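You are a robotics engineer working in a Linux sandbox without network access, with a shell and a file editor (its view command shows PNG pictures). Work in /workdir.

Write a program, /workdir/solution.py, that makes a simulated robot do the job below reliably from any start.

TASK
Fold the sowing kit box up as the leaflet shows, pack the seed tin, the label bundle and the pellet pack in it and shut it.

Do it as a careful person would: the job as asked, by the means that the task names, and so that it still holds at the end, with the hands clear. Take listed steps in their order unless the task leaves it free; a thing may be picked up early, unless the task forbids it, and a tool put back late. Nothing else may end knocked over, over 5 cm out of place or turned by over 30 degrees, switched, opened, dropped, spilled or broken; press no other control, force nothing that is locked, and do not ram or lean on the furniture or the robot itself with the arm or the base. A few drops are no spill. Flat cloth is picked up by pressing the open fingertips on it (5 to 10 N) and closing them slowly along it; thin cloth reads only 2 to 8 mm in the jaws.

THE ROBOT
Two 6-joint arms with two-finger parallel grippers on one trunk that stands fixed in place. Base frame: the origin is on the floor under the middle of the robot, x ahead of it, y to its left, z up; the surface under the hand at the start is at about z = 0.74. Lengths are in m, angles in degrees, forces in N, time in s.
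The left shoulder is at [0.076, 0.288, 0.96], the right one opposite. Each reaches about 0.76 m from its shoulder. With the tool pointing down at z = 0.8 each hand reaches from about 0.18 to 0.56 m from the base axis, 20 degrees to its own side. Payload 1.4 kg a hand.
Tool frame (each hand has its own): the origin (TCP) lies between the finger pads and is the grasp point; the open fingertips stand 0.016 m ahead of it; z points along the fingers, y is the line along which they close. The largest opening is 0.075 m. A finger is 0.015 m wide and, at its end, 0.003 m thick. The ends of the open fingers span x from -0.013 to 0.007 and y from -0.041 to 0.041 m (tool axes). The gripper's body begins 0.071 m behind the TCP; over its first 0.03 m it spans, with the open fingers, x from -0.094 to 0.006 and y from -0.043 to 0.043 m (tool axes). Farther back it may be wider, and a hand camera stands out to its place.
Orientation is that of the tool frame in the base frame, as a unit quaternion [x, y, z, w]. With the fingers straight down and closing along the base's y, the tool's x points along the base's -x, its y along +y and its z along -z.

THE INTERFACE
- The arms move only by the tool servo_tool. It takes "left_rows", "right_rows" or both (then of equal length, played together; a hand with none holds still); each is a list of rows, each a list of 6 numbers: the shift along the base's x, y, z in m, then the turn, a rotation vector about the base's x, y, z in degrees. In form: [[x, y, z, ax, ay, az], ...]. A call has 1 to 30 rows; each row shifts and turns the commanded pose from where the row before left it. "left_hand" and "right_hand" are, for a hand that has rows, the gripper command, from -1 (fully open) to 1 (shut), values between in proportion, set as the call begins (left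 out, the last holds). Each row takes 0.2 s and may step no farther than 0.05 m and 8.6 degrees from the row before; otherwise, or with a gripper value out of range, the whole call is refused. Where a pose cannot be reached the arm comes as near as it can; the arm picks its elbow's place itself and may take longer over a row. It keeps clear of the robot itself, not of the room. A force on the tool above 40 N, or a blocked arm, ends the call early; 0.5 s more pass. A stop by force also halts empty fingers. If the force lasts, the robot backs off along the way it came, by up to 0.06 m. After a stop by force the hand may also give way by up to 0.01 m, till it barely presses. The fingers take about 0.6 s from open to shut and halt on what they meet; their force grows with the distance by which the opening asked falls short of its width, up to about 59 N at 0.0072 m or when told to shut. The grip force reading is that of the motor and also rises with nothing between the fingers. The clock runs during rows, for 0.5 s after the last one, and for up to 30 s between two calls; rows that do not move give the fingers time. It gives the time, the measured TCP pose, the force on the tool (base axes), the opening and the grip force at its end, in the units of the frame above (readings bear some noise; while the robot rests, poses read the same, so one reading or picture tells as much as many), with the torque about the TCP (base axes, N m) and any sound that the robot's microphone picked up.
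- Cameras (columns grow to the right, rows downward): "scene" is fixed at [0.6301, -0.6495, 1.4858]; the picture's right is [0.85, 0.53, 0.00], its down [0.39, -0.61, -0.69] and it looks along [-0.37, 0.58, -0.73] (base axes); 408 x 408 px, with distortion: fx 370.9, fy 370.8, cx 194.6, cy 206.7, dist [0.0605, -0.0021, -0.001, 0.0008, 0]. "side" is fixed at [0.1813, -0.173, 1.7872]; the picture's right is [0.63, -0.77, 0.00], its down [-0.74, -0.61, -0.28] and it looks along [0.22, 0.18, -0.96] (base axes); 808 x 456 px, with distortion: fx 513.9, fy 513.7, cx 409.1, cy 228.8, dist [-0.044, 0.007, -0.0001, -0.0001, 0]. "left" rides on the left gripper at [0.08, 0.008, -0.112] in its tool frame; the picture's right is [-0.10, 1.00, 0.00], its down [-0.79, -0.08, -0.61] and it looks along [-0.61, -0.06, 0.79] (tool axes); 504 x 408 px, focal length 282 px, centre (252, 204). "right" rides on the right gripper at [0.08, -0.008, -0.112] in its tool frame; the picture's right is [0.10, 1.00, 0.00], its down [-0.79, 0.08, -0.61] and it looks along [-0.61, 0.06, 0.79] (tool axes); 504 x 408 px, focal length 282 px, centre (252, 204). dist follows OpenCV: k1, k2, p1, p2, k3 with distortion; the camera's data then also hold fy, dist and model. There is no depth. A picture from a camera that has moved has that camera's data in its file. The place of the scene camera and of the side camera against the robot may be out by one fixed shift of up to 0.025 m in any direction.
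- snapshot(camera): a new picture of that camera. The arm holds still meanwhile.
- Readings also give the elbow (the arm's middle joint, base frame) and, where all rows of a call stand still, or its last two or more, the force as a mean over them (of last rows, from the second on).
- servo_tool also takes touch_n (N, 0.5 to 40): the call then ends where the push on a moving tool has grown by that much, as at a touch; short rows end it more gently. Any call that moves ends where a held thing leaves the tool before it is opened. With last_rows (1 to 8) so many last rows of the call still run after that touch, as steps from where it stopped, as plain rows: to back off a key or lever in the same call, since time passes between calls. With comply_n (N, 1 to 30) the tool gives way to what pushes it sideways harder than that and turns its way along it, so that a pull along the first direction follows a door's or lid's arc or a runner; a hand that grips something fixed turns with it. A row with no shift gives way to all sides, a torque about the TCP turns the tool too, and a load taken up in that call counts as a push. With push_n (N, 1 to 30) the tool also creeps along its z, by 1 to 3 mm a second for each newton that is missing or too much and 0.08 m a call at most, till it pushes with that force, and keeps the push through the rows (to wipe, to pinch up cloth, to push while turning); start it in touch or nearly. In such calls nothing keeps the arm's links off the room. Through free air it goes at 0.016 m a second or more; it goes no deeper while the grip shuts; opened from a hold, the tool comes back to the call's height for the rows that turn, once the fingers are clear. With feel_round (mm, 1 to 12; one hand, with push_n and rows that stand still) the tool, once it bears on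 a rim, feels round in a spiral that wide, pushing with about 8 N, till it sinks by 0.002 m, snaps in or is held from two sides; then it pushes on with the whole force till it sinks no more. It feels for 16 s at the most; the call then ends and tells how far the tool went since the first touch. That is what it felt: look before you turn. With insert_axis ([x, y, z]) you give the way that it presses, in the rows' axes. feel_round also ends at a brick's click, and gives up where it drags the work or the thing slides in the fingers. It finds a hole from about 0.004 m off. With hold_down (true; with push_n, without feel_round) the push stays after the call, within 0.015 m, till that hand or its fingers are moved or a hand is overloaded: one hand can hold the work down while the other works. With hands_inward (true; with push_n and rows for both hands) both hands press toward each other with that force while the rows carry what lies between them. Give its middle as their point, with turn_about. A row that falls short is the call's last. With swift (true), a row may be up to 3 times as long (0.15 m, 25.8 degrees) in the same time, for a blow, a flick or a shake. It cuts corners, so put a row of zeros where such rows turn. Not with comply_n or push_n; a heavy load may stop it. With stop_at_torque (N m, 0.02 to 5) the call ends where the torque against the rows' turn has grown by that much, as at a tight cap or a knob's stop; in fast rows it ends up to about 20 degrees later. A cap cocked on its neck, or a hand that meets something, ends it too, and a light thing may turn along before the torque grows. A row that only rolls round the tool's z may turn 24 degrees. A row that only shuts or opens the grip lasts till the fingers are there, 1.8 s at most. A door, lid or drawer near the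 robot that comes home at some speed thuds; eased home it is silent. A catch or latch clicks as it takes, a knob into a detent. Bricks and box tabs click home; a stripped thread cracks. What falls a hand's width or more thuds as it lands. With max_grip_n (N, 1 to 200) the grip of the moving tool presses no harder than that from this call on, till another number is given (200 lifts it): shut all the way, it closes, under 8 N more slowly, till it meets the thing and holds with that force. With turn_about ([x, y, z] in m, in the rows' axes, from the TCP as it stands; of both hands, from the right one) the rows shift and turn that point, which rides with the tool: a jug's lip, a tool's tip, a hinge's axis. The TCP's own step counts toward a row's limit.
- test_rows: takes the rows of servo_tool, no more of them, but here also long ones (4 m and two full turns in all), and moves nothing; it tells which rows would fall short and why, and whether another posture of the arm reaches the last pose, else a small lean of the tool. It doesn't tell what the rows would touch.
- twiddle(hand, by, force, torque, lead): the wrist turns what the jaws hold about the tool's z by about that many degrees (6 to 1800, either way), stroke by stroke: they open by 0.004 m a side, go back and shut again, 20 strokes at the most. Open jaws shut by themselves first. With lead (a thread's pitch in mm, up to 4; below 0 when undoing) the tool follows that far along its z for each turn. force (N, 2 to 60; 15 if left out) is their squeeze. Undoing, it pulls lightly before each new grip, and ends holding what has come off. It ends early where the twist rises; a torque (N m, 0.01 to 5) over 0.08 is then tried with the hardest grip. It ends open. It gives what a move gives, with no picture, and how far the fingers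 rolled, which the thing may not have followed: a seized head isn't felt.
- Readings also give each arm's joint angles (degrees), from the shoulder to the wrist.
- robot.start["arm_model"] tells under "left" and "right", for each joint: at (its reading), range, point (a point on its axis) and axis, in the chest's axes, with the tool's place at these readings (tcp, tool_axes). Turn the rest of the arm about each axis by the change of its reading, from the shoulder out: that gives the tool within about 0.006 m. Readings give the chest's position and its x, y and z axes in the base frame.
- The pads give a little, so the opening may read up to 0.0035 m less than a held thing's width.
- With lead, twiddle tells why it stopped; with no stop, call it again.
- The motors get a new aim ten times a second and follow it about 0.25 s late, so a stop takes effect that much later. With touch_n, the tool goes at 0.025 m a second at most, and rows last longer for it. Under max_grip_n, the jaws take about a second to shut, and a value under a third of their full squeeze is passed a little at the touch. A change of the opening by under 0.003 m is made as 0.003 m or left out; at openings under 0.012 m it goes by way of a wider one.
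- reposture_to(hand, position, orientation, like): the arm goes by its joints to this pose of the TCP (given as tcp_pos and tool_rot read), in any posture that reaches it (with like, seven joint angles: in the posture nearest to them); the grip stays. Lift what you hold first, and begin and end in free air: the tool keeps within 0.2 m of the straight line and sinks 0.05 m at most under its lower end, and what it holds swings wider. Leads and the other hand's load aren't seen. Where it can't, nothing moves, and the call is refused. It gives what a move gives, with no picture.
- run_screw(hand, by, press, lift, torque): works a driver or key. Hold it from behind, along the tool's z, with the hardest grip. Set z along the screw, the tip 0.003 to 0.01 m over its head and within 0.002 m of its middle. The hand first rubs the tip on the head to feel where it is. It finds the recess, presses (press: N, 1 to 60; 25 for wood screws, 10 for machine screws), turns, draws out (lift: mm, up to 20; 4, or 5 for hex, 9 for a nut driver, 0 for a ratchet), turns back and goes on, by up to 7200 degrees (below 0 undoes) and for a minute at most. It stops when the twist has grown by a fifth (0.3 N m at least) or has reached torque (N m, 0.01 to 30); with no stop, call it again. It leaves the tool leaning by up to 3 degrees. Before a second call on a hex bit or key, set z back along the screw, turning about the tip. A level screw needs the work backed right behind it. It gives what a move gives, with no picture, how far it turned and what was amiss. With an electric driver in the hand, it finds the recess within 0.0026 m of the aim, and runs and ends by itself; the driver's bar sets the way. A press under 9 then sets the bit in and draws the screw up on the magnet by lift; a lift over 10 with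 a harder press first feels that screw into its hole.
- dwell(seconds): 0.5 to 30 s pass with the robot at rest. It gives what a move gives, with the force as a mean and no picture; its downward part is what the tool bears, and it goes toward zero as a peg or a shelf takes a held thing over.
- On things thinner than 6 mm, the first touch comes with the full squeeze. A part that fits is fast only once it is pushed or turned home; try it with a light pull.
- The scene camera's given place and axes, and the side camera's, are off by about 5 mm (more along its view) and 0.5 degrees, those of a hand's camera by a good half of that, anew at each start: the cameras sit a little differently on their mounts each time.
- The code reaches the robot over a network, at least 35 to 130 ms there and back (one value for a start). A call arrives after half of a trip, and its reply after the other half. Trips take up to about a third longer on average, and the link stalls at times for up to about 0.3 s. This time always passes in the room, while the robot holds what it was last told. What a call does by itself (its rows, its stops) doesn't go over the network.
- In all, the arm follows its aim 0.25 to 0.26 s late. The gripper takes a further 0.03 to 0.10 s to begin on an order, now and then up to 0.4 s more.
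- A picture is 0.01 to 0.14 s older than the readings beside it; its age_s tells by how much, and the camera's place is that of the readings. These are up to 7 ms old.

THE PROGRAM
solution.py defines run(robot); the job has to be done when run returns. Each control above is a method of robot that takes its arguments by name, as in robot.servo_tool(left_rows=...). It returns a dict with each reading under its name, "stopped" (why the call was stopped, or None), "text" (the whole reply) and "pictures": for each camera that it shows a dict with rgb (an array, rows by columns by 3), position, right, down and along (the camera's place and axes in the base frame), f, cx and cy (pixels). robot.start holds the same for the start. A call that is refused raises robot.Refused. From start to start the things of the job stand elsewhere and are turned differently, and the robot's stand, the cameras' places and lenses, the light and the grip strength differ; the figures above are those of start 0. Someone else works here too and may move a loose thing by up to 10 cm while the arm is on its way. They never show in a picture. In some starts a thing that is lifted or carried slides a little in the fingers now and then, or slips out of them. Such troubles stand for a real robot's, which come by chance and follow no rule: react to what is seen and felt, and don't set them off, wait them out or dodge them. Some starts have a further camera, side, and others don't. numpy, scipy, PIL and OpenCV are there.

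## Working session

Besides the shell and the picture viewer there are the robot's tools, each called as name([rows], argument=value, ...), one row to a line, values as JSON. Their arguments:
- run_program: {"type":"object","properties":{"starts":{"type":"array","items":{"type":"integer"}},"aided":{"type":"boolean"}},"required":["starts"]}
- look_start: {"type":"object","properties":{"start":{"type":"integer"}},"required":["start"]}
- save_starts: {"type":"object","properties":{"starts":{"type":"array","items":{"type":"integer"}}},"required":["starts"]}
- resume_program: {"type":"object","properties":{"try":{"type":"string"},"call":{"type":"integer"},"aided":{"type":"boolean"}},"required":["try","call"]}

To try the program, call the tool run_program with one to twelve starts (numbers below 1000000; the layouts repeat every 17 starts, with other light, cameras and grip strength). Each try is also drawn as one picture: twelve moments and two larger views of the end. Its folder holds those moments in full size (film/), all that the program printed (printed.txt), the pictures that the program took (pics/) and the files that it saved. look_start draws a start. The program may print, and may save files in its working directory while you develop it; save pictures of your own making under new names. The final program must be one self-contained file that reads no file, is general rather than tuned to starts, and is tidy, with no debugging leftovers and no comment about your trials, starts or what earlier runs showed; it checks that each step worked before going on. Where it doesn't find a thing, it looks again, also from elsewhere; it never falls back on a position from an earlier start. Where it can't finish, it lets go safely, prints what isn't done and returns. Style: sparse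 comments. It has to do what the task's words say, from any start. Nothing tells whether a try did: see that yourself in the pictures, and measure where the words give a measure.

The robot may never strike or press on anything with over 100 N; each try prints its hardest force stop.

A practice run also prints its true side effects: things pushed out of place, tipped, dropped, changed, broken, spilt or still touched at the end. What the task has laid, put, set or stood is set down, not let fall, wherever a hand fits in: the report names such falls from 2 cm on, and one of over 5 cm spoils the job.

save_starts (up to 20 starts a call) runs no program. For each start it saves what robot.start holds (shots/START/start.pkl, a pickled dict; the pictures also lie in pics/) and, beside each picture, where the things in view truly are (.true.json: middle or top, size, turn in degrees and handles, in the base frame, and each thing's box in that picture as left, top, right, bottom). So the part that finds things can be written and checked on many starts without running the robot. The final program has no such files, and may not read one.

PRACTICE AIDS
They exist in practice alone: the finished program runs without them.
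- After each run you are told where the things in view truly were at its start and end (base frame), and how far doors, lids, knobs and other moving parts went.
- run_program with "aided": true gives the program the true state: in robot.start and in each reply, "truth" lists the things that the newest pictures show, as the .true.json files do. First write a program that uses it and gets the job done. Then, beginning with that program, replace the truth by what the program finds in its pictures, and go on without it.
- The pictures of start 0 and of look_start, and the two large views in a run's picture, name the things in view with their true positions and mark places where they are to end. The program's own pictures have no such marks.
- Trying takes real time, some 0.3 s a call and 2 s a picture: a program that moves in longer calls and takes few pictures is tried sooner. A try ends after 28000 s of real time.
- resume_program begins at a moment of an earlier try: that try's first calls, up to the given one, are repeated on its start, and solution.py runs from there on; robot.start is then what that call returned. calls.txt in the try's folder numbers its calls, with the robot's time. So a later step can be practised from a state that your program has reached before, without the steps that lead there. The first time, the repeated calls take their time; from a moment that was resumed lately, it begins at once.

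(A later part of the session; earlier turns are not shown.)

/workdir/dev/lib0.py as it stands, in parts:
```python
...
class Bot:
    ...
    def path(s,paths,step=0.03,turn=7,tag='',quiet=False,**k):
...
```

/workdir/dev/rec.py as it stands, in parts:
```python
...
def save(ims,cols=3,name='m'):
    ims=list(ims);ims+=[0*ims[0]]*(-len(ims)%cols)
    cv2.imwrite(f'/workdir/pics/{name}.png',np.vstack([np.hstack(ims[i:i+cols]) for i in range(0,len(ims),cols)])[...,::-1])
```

View /workdir/runs/106_start135/film.png

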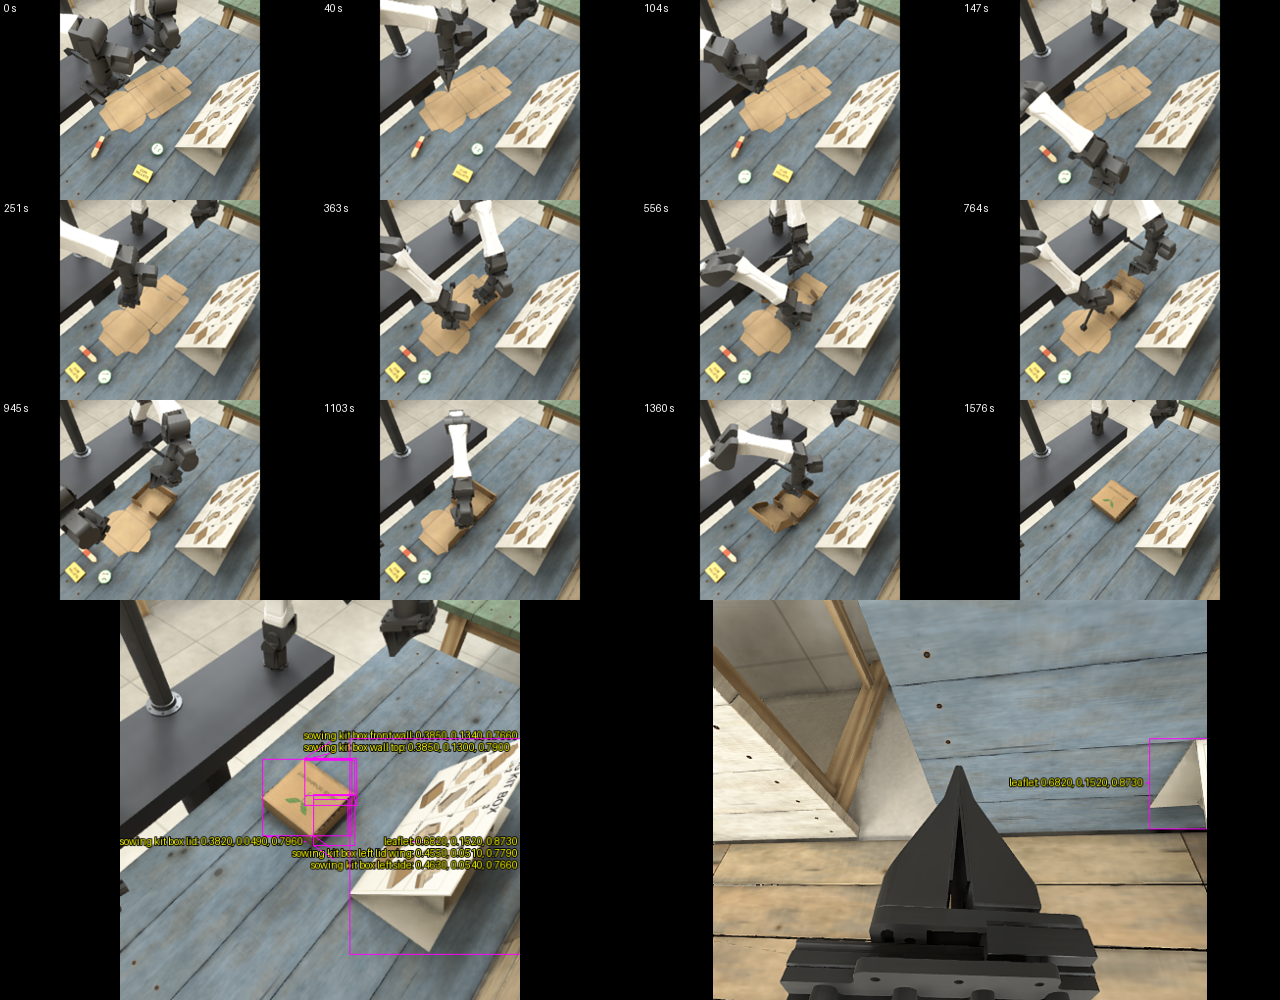

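View /workdir/runs/106_start138/film.png

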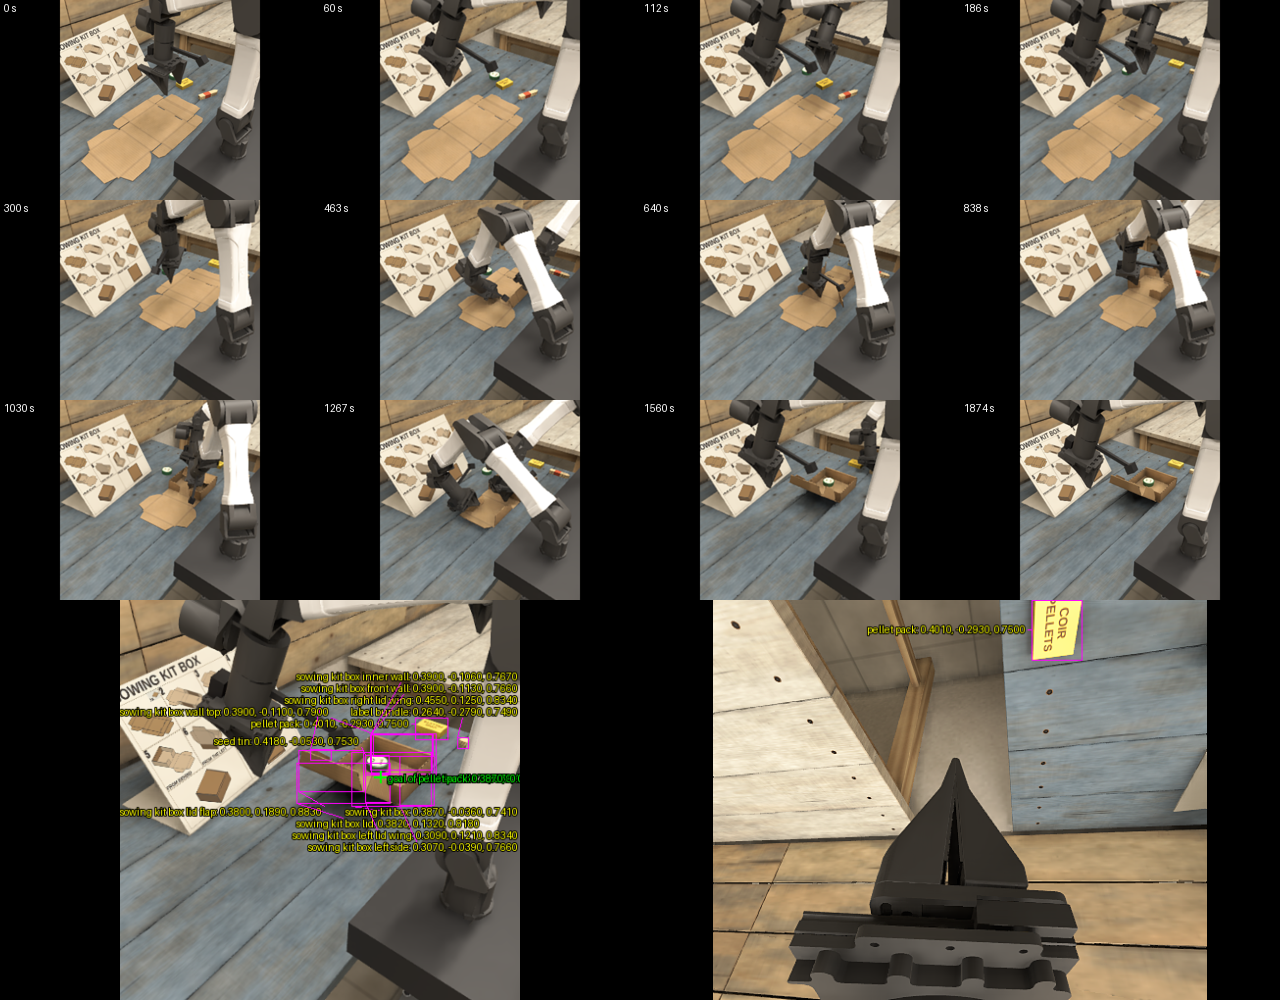

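View /workdir/runs/106_start137/film.png

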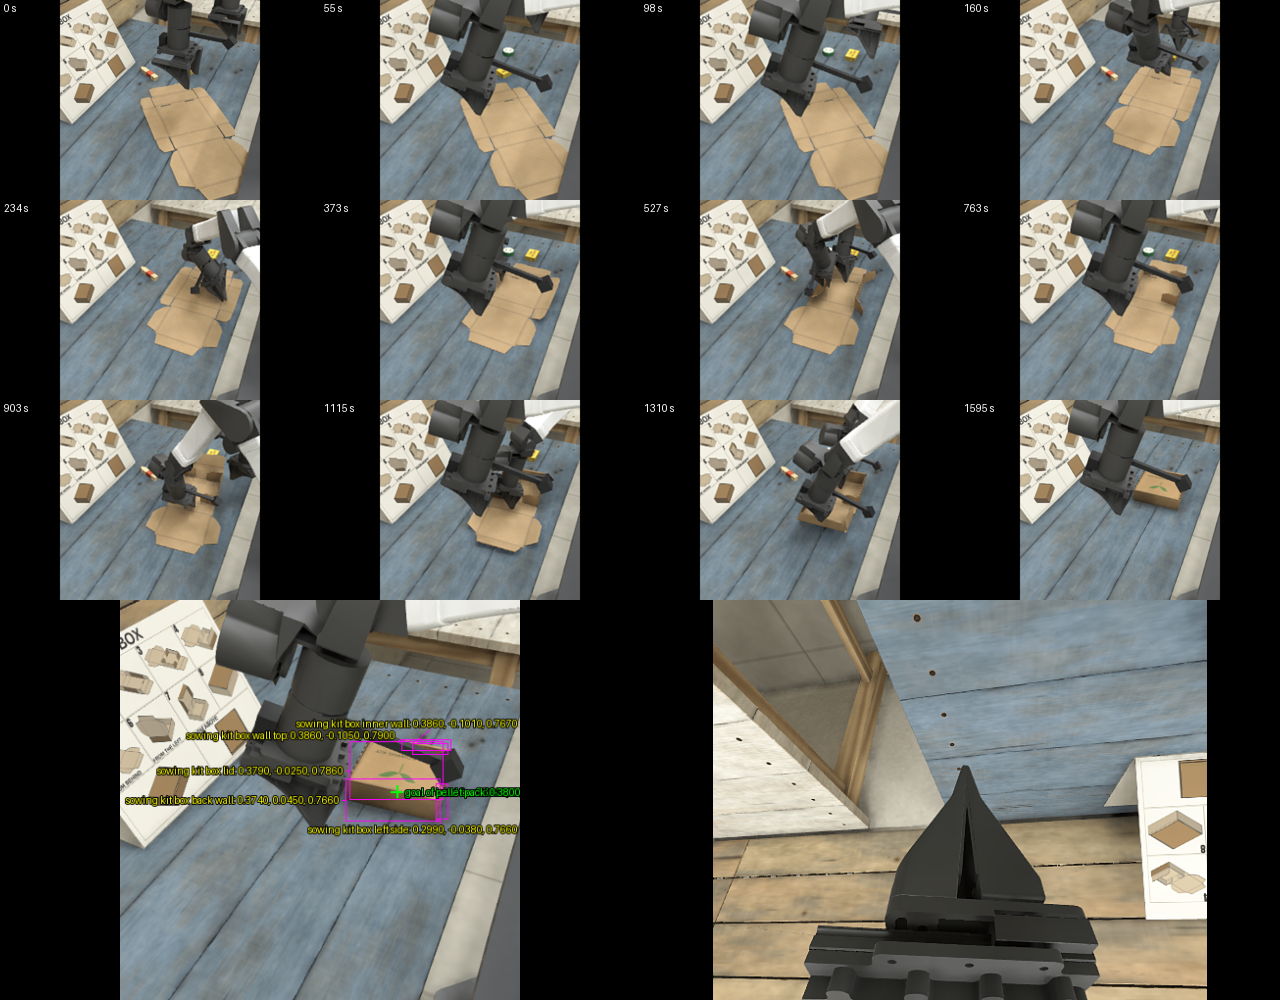

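```bash
cd /workdir; python - <<'E'
import glob,os
from PIL import Image, ImageDraw
def sheet(fs,out,cols=3):
    ims=[Image.open(f).convert('RGB') for f in fs]
    W,H=504,408
    S=Image.new('RGB',(W*cols,H*((len(ims)+cols-1)//cols)))
    for i,(f,im) in enumerate(zip(fs,ims)):
        ImageDraw.Draw(im).text((4,4),f[5:],fill=(255,255,0)); S.paste(im,(i%cols*W,i//cols*H))
    S.save(out)
def pics(s): return sorted(glob.glob(f'runs/106_start{s}/pics/*.png'),key=lambda f:int(os.path.basename(f).split('_')[0]))
sheet(pics(135)[-4:]+pics(137)[-4:-2],'/tmp/a.png')
p=pics(138); print([os.path.basename(f) for f in p[-45:]])
sheet(p[-6:],'/tmp/b.png')
E
sed -n '/def put_aside/,$p' src/h_items.py | tail -n +18; sed -n '1,62p' src/i_look.py; awk '$1>=770' runs/106_start138/calls.txt | awk '{printf "%s:%s:%s ", $1,$2,substr($4,1,2)}' | head -c 2500
```

```text
['810_right.png', '812_left.png', '838_right.png', '840_left.png', '871_left.png', '873_right.png', '877_right.png', '895_right.png', '897_left.png', '901_right.png', '918_right.png', '920_left.png', '924_right.png', '939_right.png', '941_left.png', '945_right.png', '961_right.png', '963_left.png', '967_right.png', '984_right.png', '986_left.png', '990_right.png', '1006_right.png', '1008_left.png', '1013_right.png', '1029_right.png', '1031_left.png', '1035_right.png', '1050_right.png', '1052_left.png', '1056_right.png', '1073_right.png', '1075_left.png', '1079_right.png', '1095_right.png', '1097_left.png', '1101_right.png', '1116_right.png', '1118_left.png', '1122_right.png', '1138_right.png', '1140_left.png', '1144_right.png', '1159_right.png', '1161_left.png']

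    def packed(self, name):
        return name in self.items and (np.abs(self.box.local(self.items[name].place)[:2]) < 0.072).all()

    def relocate(self, box):
        """Notes a new state of the box, with the things in it."""
        for name, item in self.items.items():
            if self.packed(name):
                self.items[name] = item.at(box.world(self.box.local(item.place)), item.yaw + box.yaw - self.box.yaw)
        self.box = box

    def pack(self, name):
        box, goals = self.box, []
        inside = [other.slab() for other in self.items.values() if self.packed(other.name)]
        for mirror in (1, -1):
            slots = {n: Item(n, box.world(vec(mirror * x, y, CARD)), box.yaw + yaw) for n, (x, y, yaw) in PLACES.items() if not self.packed(n)}
            crowded = sum(slab_gap((slot.points() + slot.place) / 2, inside) < 0.004 for slot in slots.values())
            slot = slots[name]
            for dx, dy, turn in grid((0, -0.005, 0.005), (0, -0.006, 0.006), range(0, 360, 20 if slot.round else 180)).T:
                there = self.items[name].at(slot.place + box.axes @ (dx, dy, 0), slot.yaw + turn)
                on_top = slab_gap((there.points() + there.place) / 2, inside) < 0.004
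                tight = max(0.009 - slab_gap(there.points(), inside), 0)
                goals.append((600 * np.hypot(dx, dy) + 1000 * tight + 100 * (crowded + on_top), there.place + 0.02 * on_top * EZ, there.yaw))
        if not self.carry(name, goals, 10 - 8 * self.attempt):
            if self.astray() > 1:
                raise OutOfReach(f'no way to carry the {name} to the box')
            self.put_aside(name)

    def view(self, hand, target, azimuth, elevation, distance, heading=0, width=0):
        """Takes a picture of a place from about this direction."""
        swing, rise, share, spin = grid((0, -15, 15, -30, 30), (0, -8, 8, 16), (1, 0.9, 0.8, 0.7), range(-45, 46, 15))
        frame = leaning(azimuth + swing, 90 - elevation - rise, heading + spin)
        R = frame @ rot(EY, 21)
        q, margin = ik(hand, target - frame[..., 2] * (distance * share)[:, None] - R @ self.eyes.mounts[hand][0], R)
        cost = 0.15 * np.abs(swing) + 0.4 * np.abs(rise) + 40 * (1 - share) + 0.1 * np.abs(spin)
        keywords = dict(width=WIDE, slabs=self.box.slabs(), tip=-0.1)
        q = self.choose([(c, hand, a[None], m + 8 * (m > 6), keywords, a) for c, a, m in zip(cost, q, margin)], 'a viewpoint')
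        self.travel(hand, q, width, rest=2)
        return self.eyes.take(hand)

    def note_items(self, views, names=SIZES, leeway=0.0):
        """Notes where things are seen, unless that is about where they were, and forgets those whose place shows bare."""

        def allowed(place):
            return self.on_table(place) > -0.04 and self.leaflet.gap(np.r_[place, 0][None]) > 0

        for name in names:
            seen = self.eyes.spot(views, name, self.box, allowed)
            if seen:
                if name not in self.items or np.linalg.norm(seen.place - self.items[name].place) >= leeway:
                    self.items[name] = seen
            elif name in self.items:
                top, packed = self.items[name].points()[16:], self.packed(name)
                top = (top + top.mean(0)) / 2
                shown = [sample((v.brown if packed else v.bare).astype('f4'), v.project(top)) * ~blocked(self.box, v.place, top) for v in views]
                if np.mean(shown, axis=1).max() > 0.8:
                    del self.items[name]

    def survey(self):
        """Finds the blank, the errors of arms and cameras, the table, the leaflet and the things."""
        eyes, views = self.eyes, []
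        for hand in HANDS:
            self.park(OTHER[hand])
            y = 0.04 + 0.2 * SIDE[hand]
            first = View(hand, self.arms.robot.start['pictures'][hand], eyes.mounts[hand], WIDE, np.zeros(2, 'f4'))
            views += [self.view(hand, vec(0.44, y, TABLE), 180, 65, 0.45, 0, WIDE), self.view(hand, vec(0.56, y, TABLE), 180, 55, 0.52, 0, WIDE)]
            eyes.sight_fingers(views[-2:] + [first])
            views += [self.view(hand, vec(0.4, y + d, TABLE), 180, 82, 0.4, heading) for d, heading in ((0.08, 80), (-0.08, -80))]
        for view in views:
            eyes.place(view)
        self.box = eyes.locate(views[::4] + views[2::4], self.box, (0.16, 0.3), 180, 0.02)
        self.park('left')
        views.append(self.view('right', self.box.world(vec(0, 0.02, 0)), -110, 55, 0.42, 45))
        reverse = Box(*self.box.world(vec(0, 0.13, 0))[:2], wrap(self.box.yaw + 180))
        self.box = eyes.calibrate(views[:4] + views[:3:-1], [self.box, reverse])
        self.table = find_table(views, self.box)
        self.leaflet = find_leaflet(views) or self.leaflet
        self.note_items(views)
        self.home = self.homes()[0]

    def homes(self):
        """Poses in which both hands get at all of the box, and no flap ends just at the table's edge."""
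        yaw, y = (0, -0.04) if abs(self.box.yaw) < 90 else (180, 0.06)
        xs = np.arange(0.1, 0.45, 0.002)
        near = xs[np.argmax(self.on_table(np.c_[xs, 0 * xs + y]) > 0)]
        x = max(near + 0.154, 0.385) if near < 0.264 else max(near + 0.1, 0.372)
        return [Box(x + dx, y + dy, yaw + turn) for dx, dy, turn in ((0, 0, 0), (0, 0.03, 0), (-0.012, -0.02, 0), (0, 0, 10), (0, 0, -10))]

    def calibrate(self):
770:1367.3:se 771:1368.3:se 772:1371.2:se 773:1373.0:se 774:1373.7:se 775:1374.9:se 776:1377.1:se 777:1379.6:se 778:1379.7:sn 779:1383.2:se 780:1383.3:sn 781:1388.6:se 782:1391.4:se 783:1392.9:se 784:1394.7:se 785:1396.5:se 786:1399.8:se 787:1401.0:se 788:1402.2:se 789:1403.0:se 790:1403.8:se 791:1404.6:se 792:1405.8:se 793:1406.7:se 794:1407.7:se 795:1408.6:se 796:1409.6:se 797:1410.6:se 798:1411.5:se 799:1412.5:se 800:1413.5:se 801:1414.4:se 802:1415.4:se 803:1416.3:se 804:1417.3:se 805:1418.3:se 806:1419.0:se 807:1423.2:se 808:1425.6:se 809:1429.3:se 810:1429.4:sn 811:1433.0:se 812:1433.0:sn 813:1437.9:se 814:1441.2:se 815:1442.0:se 816:1442.1:sn 817:1443.5:se 818:1444.3:se 819:1445.5:se 820:1446.3:se 821:1449.3:se 822:1450.0:se 823:1455.2:se 824:1456.0:se 825:1456.7:se 826:1458.3:se 827:1459.0:se 828:1459.8:se 829:1461.0:se 830:1462.5:se 831:1463.3:se 832:1465.0:se 833:1469.0:se 834:1469.1:sn 835:1472.0:se 836:1472.1:sn 837:1476.3:se 838:1479.2:se 839:1480.0:se 840:1480.1:sn 841:1481.5:se 842:1482.3:se 843:1483.4:se 844:1484.2:se 845:1488.0:se 846:1488.7:se 847:1491.3:se 848:1492.0:se 849:1492.8:se 850:1493.5:se 851:1494.5:se 852:1496.1:se 853:1496.8:se 854:1498.6:se 855:1501.8:se 856:1501.8:sn 857:1504.8:se 858:1504.9:sn 859:1509.1:se 860:1512.0:se 861:1512.8:se 862:1512.9:sn 863:1514.3:se 864:1515.5:se 865:1516.2:se 866:1520.0:se 867:1520.7:se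 868:1523.3:se 869:1524.1:se 870:1524.8:se 871:1525.6:se 872:1526.5:se 873:1528.1:se 874:1528.8:se 875:1530.6:se 876:1533.8:se 877:1533.8:sn 878:1536.8:se 879:1536.8:sn 880:1541.1:se 881:1544.0:se 882:1544.8:se 883:1544.9:sn 884:1546.3:se 885:1547.5:se 886:1548.2:se 887:1552.0:se 888:1552.7:se 889:1555.3:se 890:1556.1:se 891:1556.8:se 892:1557.6:se 893:1558.5:se 894:1559.9:se 895:1560.7:se 896:1562.4:se 897:1565.6:se 898:1565.7:sn 899:1568.6:se 900:1568.7:sn 901:1572.9:se 902:1575.8:se 903:1576.6:se 904:1576.6:sn 905:1578.1:se 906:1578.8:se 907:1579.6:se 908:1580.7:se 909:1581.5:se 910:1585.4:se 911:1586.2:se 912:1588.7:se 913:1589.5:se 914:1590.2:se 915:1591.0:se 916:1592.0:se 917:1593.5:se 918:1594.3:se 919:1596.1:se 920:1599.2:se 921:1599.3:sn 922:1602.3:se 923:1602.3:sn 924:1606.8:se 925:1610.1:se 926:1610.9:se 927:1611.0:sn 928:1612.4:se 929:1613.2:se 930:1614.3:se 931:1615.1:se 932:1619.0:se 933:1619.8:se 934:1622.4:se 935:1623.1:se 936:1623.9:se 937:1624.6:se 938:1625.6:se 939:1627.2:se 940:1627.9:se 941:1629.7:se 942:1632.9:se 943:1632.9:sn 944:1635.9:se 945:1636.0:sn 946:1640.3:se 947:1643.3:se 948:1644
```

View /tmp/a.png

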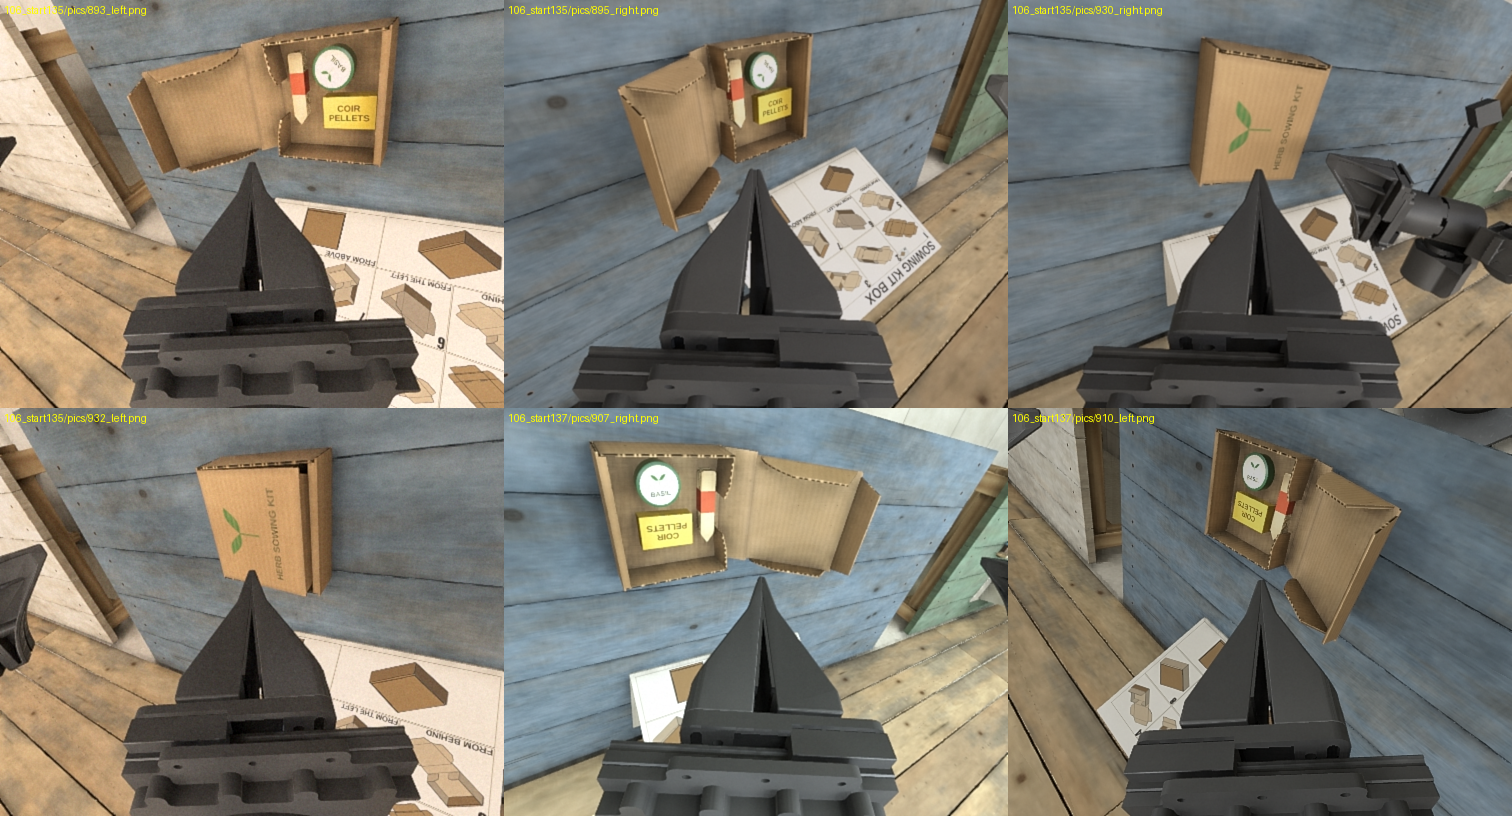

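View /tmp/b.png

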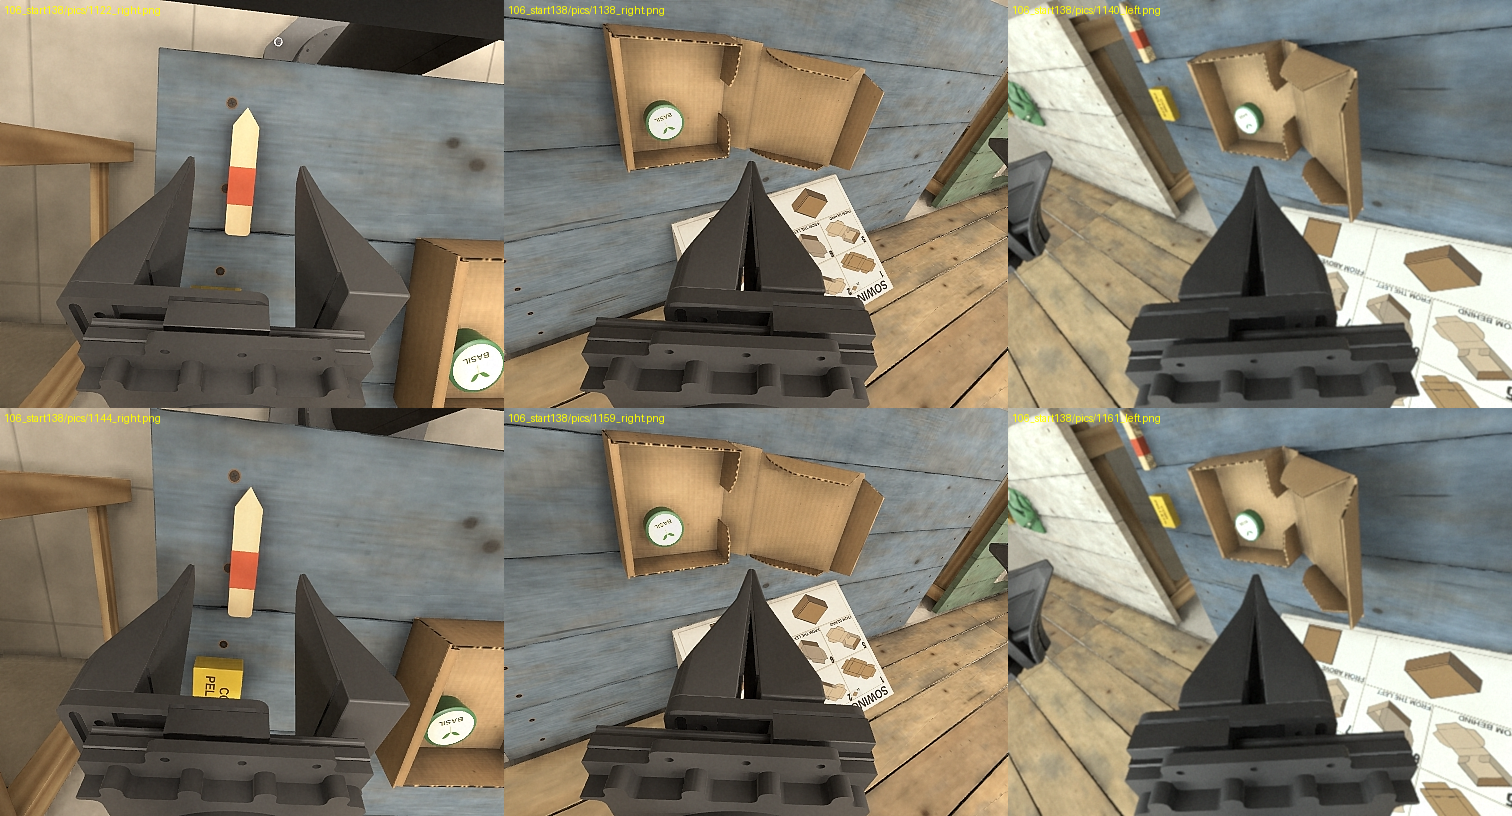

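```bash
cd /workdir; cat dev/dryclean.py | head -70; sed -n '/def spot/,/^    def [a-z]/p' src/d_eyes.py; grep -n "SIZES =\|PLACES =\|GRASP\b.*=\|^GRIP" src/*.py; sed -n '/^class Item/,/^class \|^def /p' src/*.py; sed -n '/def cheapest_climb/,/^$/p' src/*.py; sed -n '1,60p' src/e_job.py; ls dev | tr '\n' ' '
```

```text
import re
s=open('/workdir/dev/dry.py').read()
s=s[:s.index("G={'__name__'")]+'''
G={'__name__':'sol'};exec(compile(src,'solution.py','exec'),G);G['STATE']=None
G['OFF0']={'left': np.array([-0.6, -0.09, 0.01, -0.27, 2.12, -2.8]), 'right': np.array([0.29, 0.12, 0.14, 0.64, -1.96, -2.59])}
init=G['Job'].__init__
def wrapped(j,robot): init(j,robot);robot.job=j
G['Job'].__init__=wrapped
m=Mock();G['run'](m);print('dry ok, calls',m.n,dict(m.job.tries))
'''
exec(s)
    def spot(self, views, name, box, allowed):
        """Finds a thing by its colour and fits its outline, or returns None."""
        evidence, seeds, best = [v.evidence(name, box) for v in views], [], (0.45, None)
        for view in views:
            _, _, stats, centres = cv2.connectedComponentsWithStats(cv2.dilate(view.keys[name].astype('u1'), np.ones((3, 3))))
            for place in view.ground(centres[1:][stats[1:, 4] > 40] + 0.5, TABLE + 0.014):
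                if allowed(place) and all(np.linalg.norm(place - s) > 0.02 for s in seeds):
                    seeds.append(place)
        for (x, y, _), on_edge in itertools.product(seeds, (False, True)[:1 + (name == 'pellet pack')]):
            z = TABLE + CARD * (slab_gap(vec((x, y, TABLE)), box.slabs()) < 0.002)

            def fits(pose):
                item = Item(name, (*pose[:2], z), pose[2], on_edge)
                return [sum(masked(image, v.project(item.points(*part))) for part, image in e) for v, e in zip(views, evidence)]

            def refined(pose):
                for step in np.repeat((0.008, 0.004, 0.002, 0.001, 0.0005), 3):
                    pose = max(pose + step * moves, key=lambda p: sum(fits(p)))
                return pose

            moves, offset = np.r_[[[0, 0, 0]], np.eye(3), -np.eye(3)] * (1, 1, 1000), BAND_OFFSET * (name == 'label bundle')
            starts = [max((vec(x - offset * cosd(a), y - offset * sind(a), a) for a in range(first, first + 180, 15)), key=lambda p: sum(fits(p)))
                      for first in (0, 180)[:1 + (offset > 0)]]
            pose = max(map(refined, starts), key=lambda p: sum(fits(p)))
            item = Item(name, (*pose[:2], z), pose[2], on_edge)
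            areas = [cv2.contourArea(cv2.convexHull(v.project(item.points()).astype('f4'))) for v in views]
            best = max(best, ((np.array(fits(pose)) / (np.array(areas) + 50)).max() - 0.35 * on_edge, item), key=lambda b: b[0])
        return best[1]


def plan_view(views, step=0.004):
    """The table's plane in cells, and for each view which of them look like table, card or paper, and which it sees."""
    x, y = np.meshgrid(np.arange(0.1, 0.95, step), np.arange(-0.7, 0.7, step), indexing='ij')
    cells = np.dstack([x, y, 0 * x + TABLE])
    return cells, [np.moveaxis(sample(np.dstack([v.table, v.brown, v.white, v.free]).astype('f4'), v.project(cells)) > 0.5, 2, 0) for v in views]


def find_table(views, box):
    """Half-planes that bound the part of the table top that was seen, the last its straight near edge."""
    cells, layers = plan_view(views)
    votes = sum(2.0 * table - seen for table, _, _, seen in layers)
    top = cv2.morphologyEx((votes > 0).astype('u1'), cv2.MORPH_OPEN, np.ones((5, 5)))
    top |= slab_gap(cells[..., None, :], box.slabs()) < 0.012
    _, labels, stats, _ = cv2.connectedComponentsWithStats(top)
    inside = labels == 1 + np.argmax(stats[1:, 4])
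    bounds = ConvexHull(cells[inside & (votes > 0)][:, :2]).equations
    border = ((cells[:-1] + cells[1:]) / 2)[(inside & (votes > 0))[1:] & ~inside[:-1]]
    border, lines = border[border[:, 0] < 0.45], []
    for normal in rot(EZ, np.arange(-20, 20.1, 0.5))[..., 0]:
        across = border @ normal
        lines += [(np.sum(on), *-normal[:2], across[on].mean()) for on in np.abs(across - across[::4, None]) < 0.003]
    count, *edge = max(lines, default=[0])
    return np.vstack([bounds, edge]) if count > 50 else bounds


def find_leaflet(views):
    """The leaflet's foot is the nearest long line along which the table gives way to white paper."""
    cells, layers = plan_view(views)
    foot = np.any([table[:-5] & table[1:-4] & ~table[2:-3] & white[4:-1] & white[5:] for table, _, white, _ in layers], axis=0)
    points, lines = cells[2:-3][foot], []
    for angle in np.arange(-40, 40.5, 1):
        across, along = (points @ rot(EZ, angle))[:, :2].T
        for offset in np.arange(0.35, 0.9, 0.003):
            on = np.unique(np.round(along[np.abs(across - offset) < 0.005] / 0.004)) * 0.004
            run = max(np.split(on, np.flatnonzero(np.diff(on) > 0.05) + 1), key=len)
            if len(run) > 30:
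                ends = vec((offset, run[0], TABLE), (offset, max(run[-1], run[0] + LEAFLET_WIDTH), TABLE)) @ rot(EZ, angle).T
                lines.append((len(run), ends))
    if lines:
        nearest = min(ends[:, 0].mean() for _, ends in lines)
        return Leaflet(*max((line for line in lines if line[1][:, 0].mean() < nearest + 0.06), key=lambda line: line[0])[1])
src/b_box.py:9:SIZES = {'seed tin': (0.053, 0.053, 0.02), 'label bundle': (0.1, 0.02, 0.018), 'pellet pack': (0.07, 0.045, 0.02)}
src/e_job.py:9:GRASP = vec(0, 0, 0.012)
src/e_job.py:10:GRIP = 18
src/e_job.py:18:PLACES = {'seed tin': (-0.037, -0.014, 0), 'label bundle': (0, 0.041, 0), 'pellet pack': (0.028, -0.017, 90)}
src/h_items.py:90:        arms.move(hand, solve(hand, item.place + GRASP + lead, axes, point), step=0.01)
src/h_items.py:102:        arms.move(hand, solve(hand, goal.place + GRASP + lead + 0.008 * EZ, axes, point), step=0.012, carry=True)
src/h_items.py:103:        lead = arms.settle(hand, goal.place + GRASP + 0.005 * EZ, axes, point, 0.002, lead, carry=True)
src/h_items.py:104:        arms.move(hand, solve(hand, goal.place + GRASP + lead, axes, point, -2 * EZ), step=0.005)
class Item:
    """One of the things to pack, lying flat or standing on its long edge."""

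    def __init__(self, name, place, yaw, on_edge=False):
        self.name, self.place, self.yaw, self.on_edge = name, np.asarray(place, float), yaw, on_edge
        self.size, self.round = vec(*SIZES[name])[[0, 2, 1] if on_edge else [0, 1, 2]], name == 'seed tin'

    def at(self, place, yaw):
        return Item(self.name, place, yaw, self.on_edge)

    def slab(self):
        half = self.size * (0.5, 0.5, 0)
        return rot(EZ, self.yaw), self.place, -half, self.size - half

    def outline(self, length=1.0, offset=0.0):
        """Points round its foot and its top, or round a share of its length, in its own frame."""
        angles = np.arange(0, 360, 22.5)
        ring = np.c_[cosd(angles), sind(angles)]
        ring = ring if self.round else np.clip(2 * ring, -1, 1) * (length, 1)
        return np.vstack([np.c_[ring / 2, 0 * angles + z] for z in (0, 1)]) * self.size + offset * EX

    def points(self, *part):
        return self.outline(*part) @ rot(EZ, self.yaw).T + self.place

    def holds(self):
        return [0] if self.round else self.size[0] * vec(0, -0.18, 0.18, -0.33, 0.33)

    def beyond(self, along, heading, past):
        """The place so far past the edge of its top, going one way from a point of its long axis."""
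        axes = rot(EZ, self.yaw)
        line = vec(along, 0, self.size[2]) + np.arange(0, 0.12, 0.001)[:, None] * (heading @ axes)
        out = np.hypot(*line.T[:2]) - self.size[0] / 2 if self.round else (np.abs(line) - self.size / 2)[:, :2].max(1)
        return self.place + axes @ line[np.argmax(out > past)]


class Leaflet:
def cheapest_climb(costs):
    """The cheapest way through rows of costs that never goes to a lower column: its columns and its cost."""
    totals = list(itertools.accumulate(costs, lambda before, row: np.minimum.accumulate(before) + row))
    columns = [costs.shape[1] - 1]
    for total in totals[::-1]:
        columns.append(np.argmin(total[:columns[-1] + 1]))
    return columns[:0:-1], totals[-1].min()



PARK = {'left': vec(15, 0, 100, 60, 0, 0), 'right': vec(-15, 0, 100, 60, 0, 0)}
FRONT = ['front wall', 'wall top', 'inner wall']
ROLLED = {'front wall': 90, 'wall top': 80, 'inner wall': 100, 'left front ear': 90, 'right front ear': 90}
SPRUNG_BACK = 52
NOSE = vec(0.0015, 0, TIP)
CORNERS = np.array([NOSE + (x, y, 0) for x in (-0.0055, 0.0055) for y in (-0.003, 0.003)])
GRASP = vec(0, 0, 0.012)
GRIP = 18
SLIP = 0.26
# Ways to pinch a flat flap, tried in turn: added roll in degrees, grip, and how much farther in the inner finger is set.
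LIFTS = [(0, 15, 0), (0.4, 15, 0.003), (-0.4, 17, 0.002), (0, 12, 0.004)]
INSIDE = [(0, 0.04), (0.03, 0.04), (-0.03, 0.04), (0, 0.025), (0, 0.055)]
FLOOR = [(0, -0.015), (0, -0.03), (0, 0), (0.02, -0.02), (-0.02, -0.02)]
DRAG_SPOTS = [('base', (0, 0)), ('lid', (0, 0.2)), ('front wall', (0, -0.1)), ('inner wall', (0, -0.155)), ('lid', (0, 0.25)),
              ('back wall', (0, 0.1)), ('lid', (0.05, 0.2)), ('lid', (-0.05, 0.2)), ('base', (0.04, -0.02)), ('base', (-0.04, -0.02))]
PLACES = {'seed tin': (-0.037, -0.014, 0), 'label bundle': (0, 0.041, 0), 'pellet pack': (0.028, -0.017, 90)}


def astride(out, roll, lean, flip):
    """Tool axes with the jaws across a crease: rolled about it and leant along it."""
    along = np.cross(out, EZ)
    z = -EZ * cosd(lean) + along * sind(lean)
    return rot(along, roll) @ np.c_[np.cross(flip * out, z), flip * out, z]


def leaning(azimuth, tilt, spin):
    """Tool axes with the fingers down and the hand leant toward an azimuth."""
    return rot(EZ, azimuth) @ rot(EY, tilt) @ rot(EZ, spin - azimuth) @ DOWN


def upright_axes():
    R = leaning(*grid(range(0, 360, 45), (0, 15, 30, 42), range(0, 360, 30)))
    return R[np.unique(np.round(R.reshape(-1, 9), 3) + 0.0, axis=0, return_index=True)[1]]


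UPRIGHT = upright_axes()
LOWEST = CORNERS[np.argmin(UPRIGHT[:, 2] @ CORNERS.T, axis=1)]


def low_corner(R):
    return 0.0015 + np.clip(-R[2, 0] * 0.05, -0.0055, 0.0055)


def moved(hand, q, shift):
    """Joint angles with the tool shifted, or raised at the shoulder where that is out of reach."""
    p, R = fk(hand, q)
    there, margin = ik(hand, p + shift, R)
    return there if margin > 1 else np.clip(q + vec(0, -150, 0, 0, 0, 0) * shift[2], *LIMITS.T)


def worth(room):
    """The first millimetres of room count most, and with none it cannot be done."""
    return np.where(room > 0, 20 * np.tanh(np.maximum(room, 0) / 9), -np.inf)


def cheapest_climb(costs):
    """The cheapest way through rows of costs that never goes to a lower column: its columns and its cost."""
    totals = list(itertools.accumulate(costs, lambda before, row: np.minimum.accumulate(before) + row))
build.py c1.py c2.py c3.py c4.py c5.py c6.py c7.py c8.py cf.py col.py cp.py dry.py dryclean.py e1.py e2.py e3.py e4.py e5.py e6.py edge.py edges.py edges2.py expa.py far.py feas.py fit0.py fit1.py fit2.py fr.py geo.py hs.py it.py jl.py kin.py kin0.py l1.py l2.py land.py lf.py lib0.py lidest.py lifts.py lo.py mkexp.py mont.py old_pincer.py old_two.py p1.py pk.py pl.py plan.py poses.json pp.py pu.py rec.py res.pkl shim.py shim_old.py slot.py sub.py sv.py t1.py t10.py t11.py t12.py t13.py t14.py t15.py t16.py t2.py t3.py t4.py t5.py t6.py t7.py t8.py t9.py tk.py top.py tuck.py tv.py v0.py v1.py 
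```

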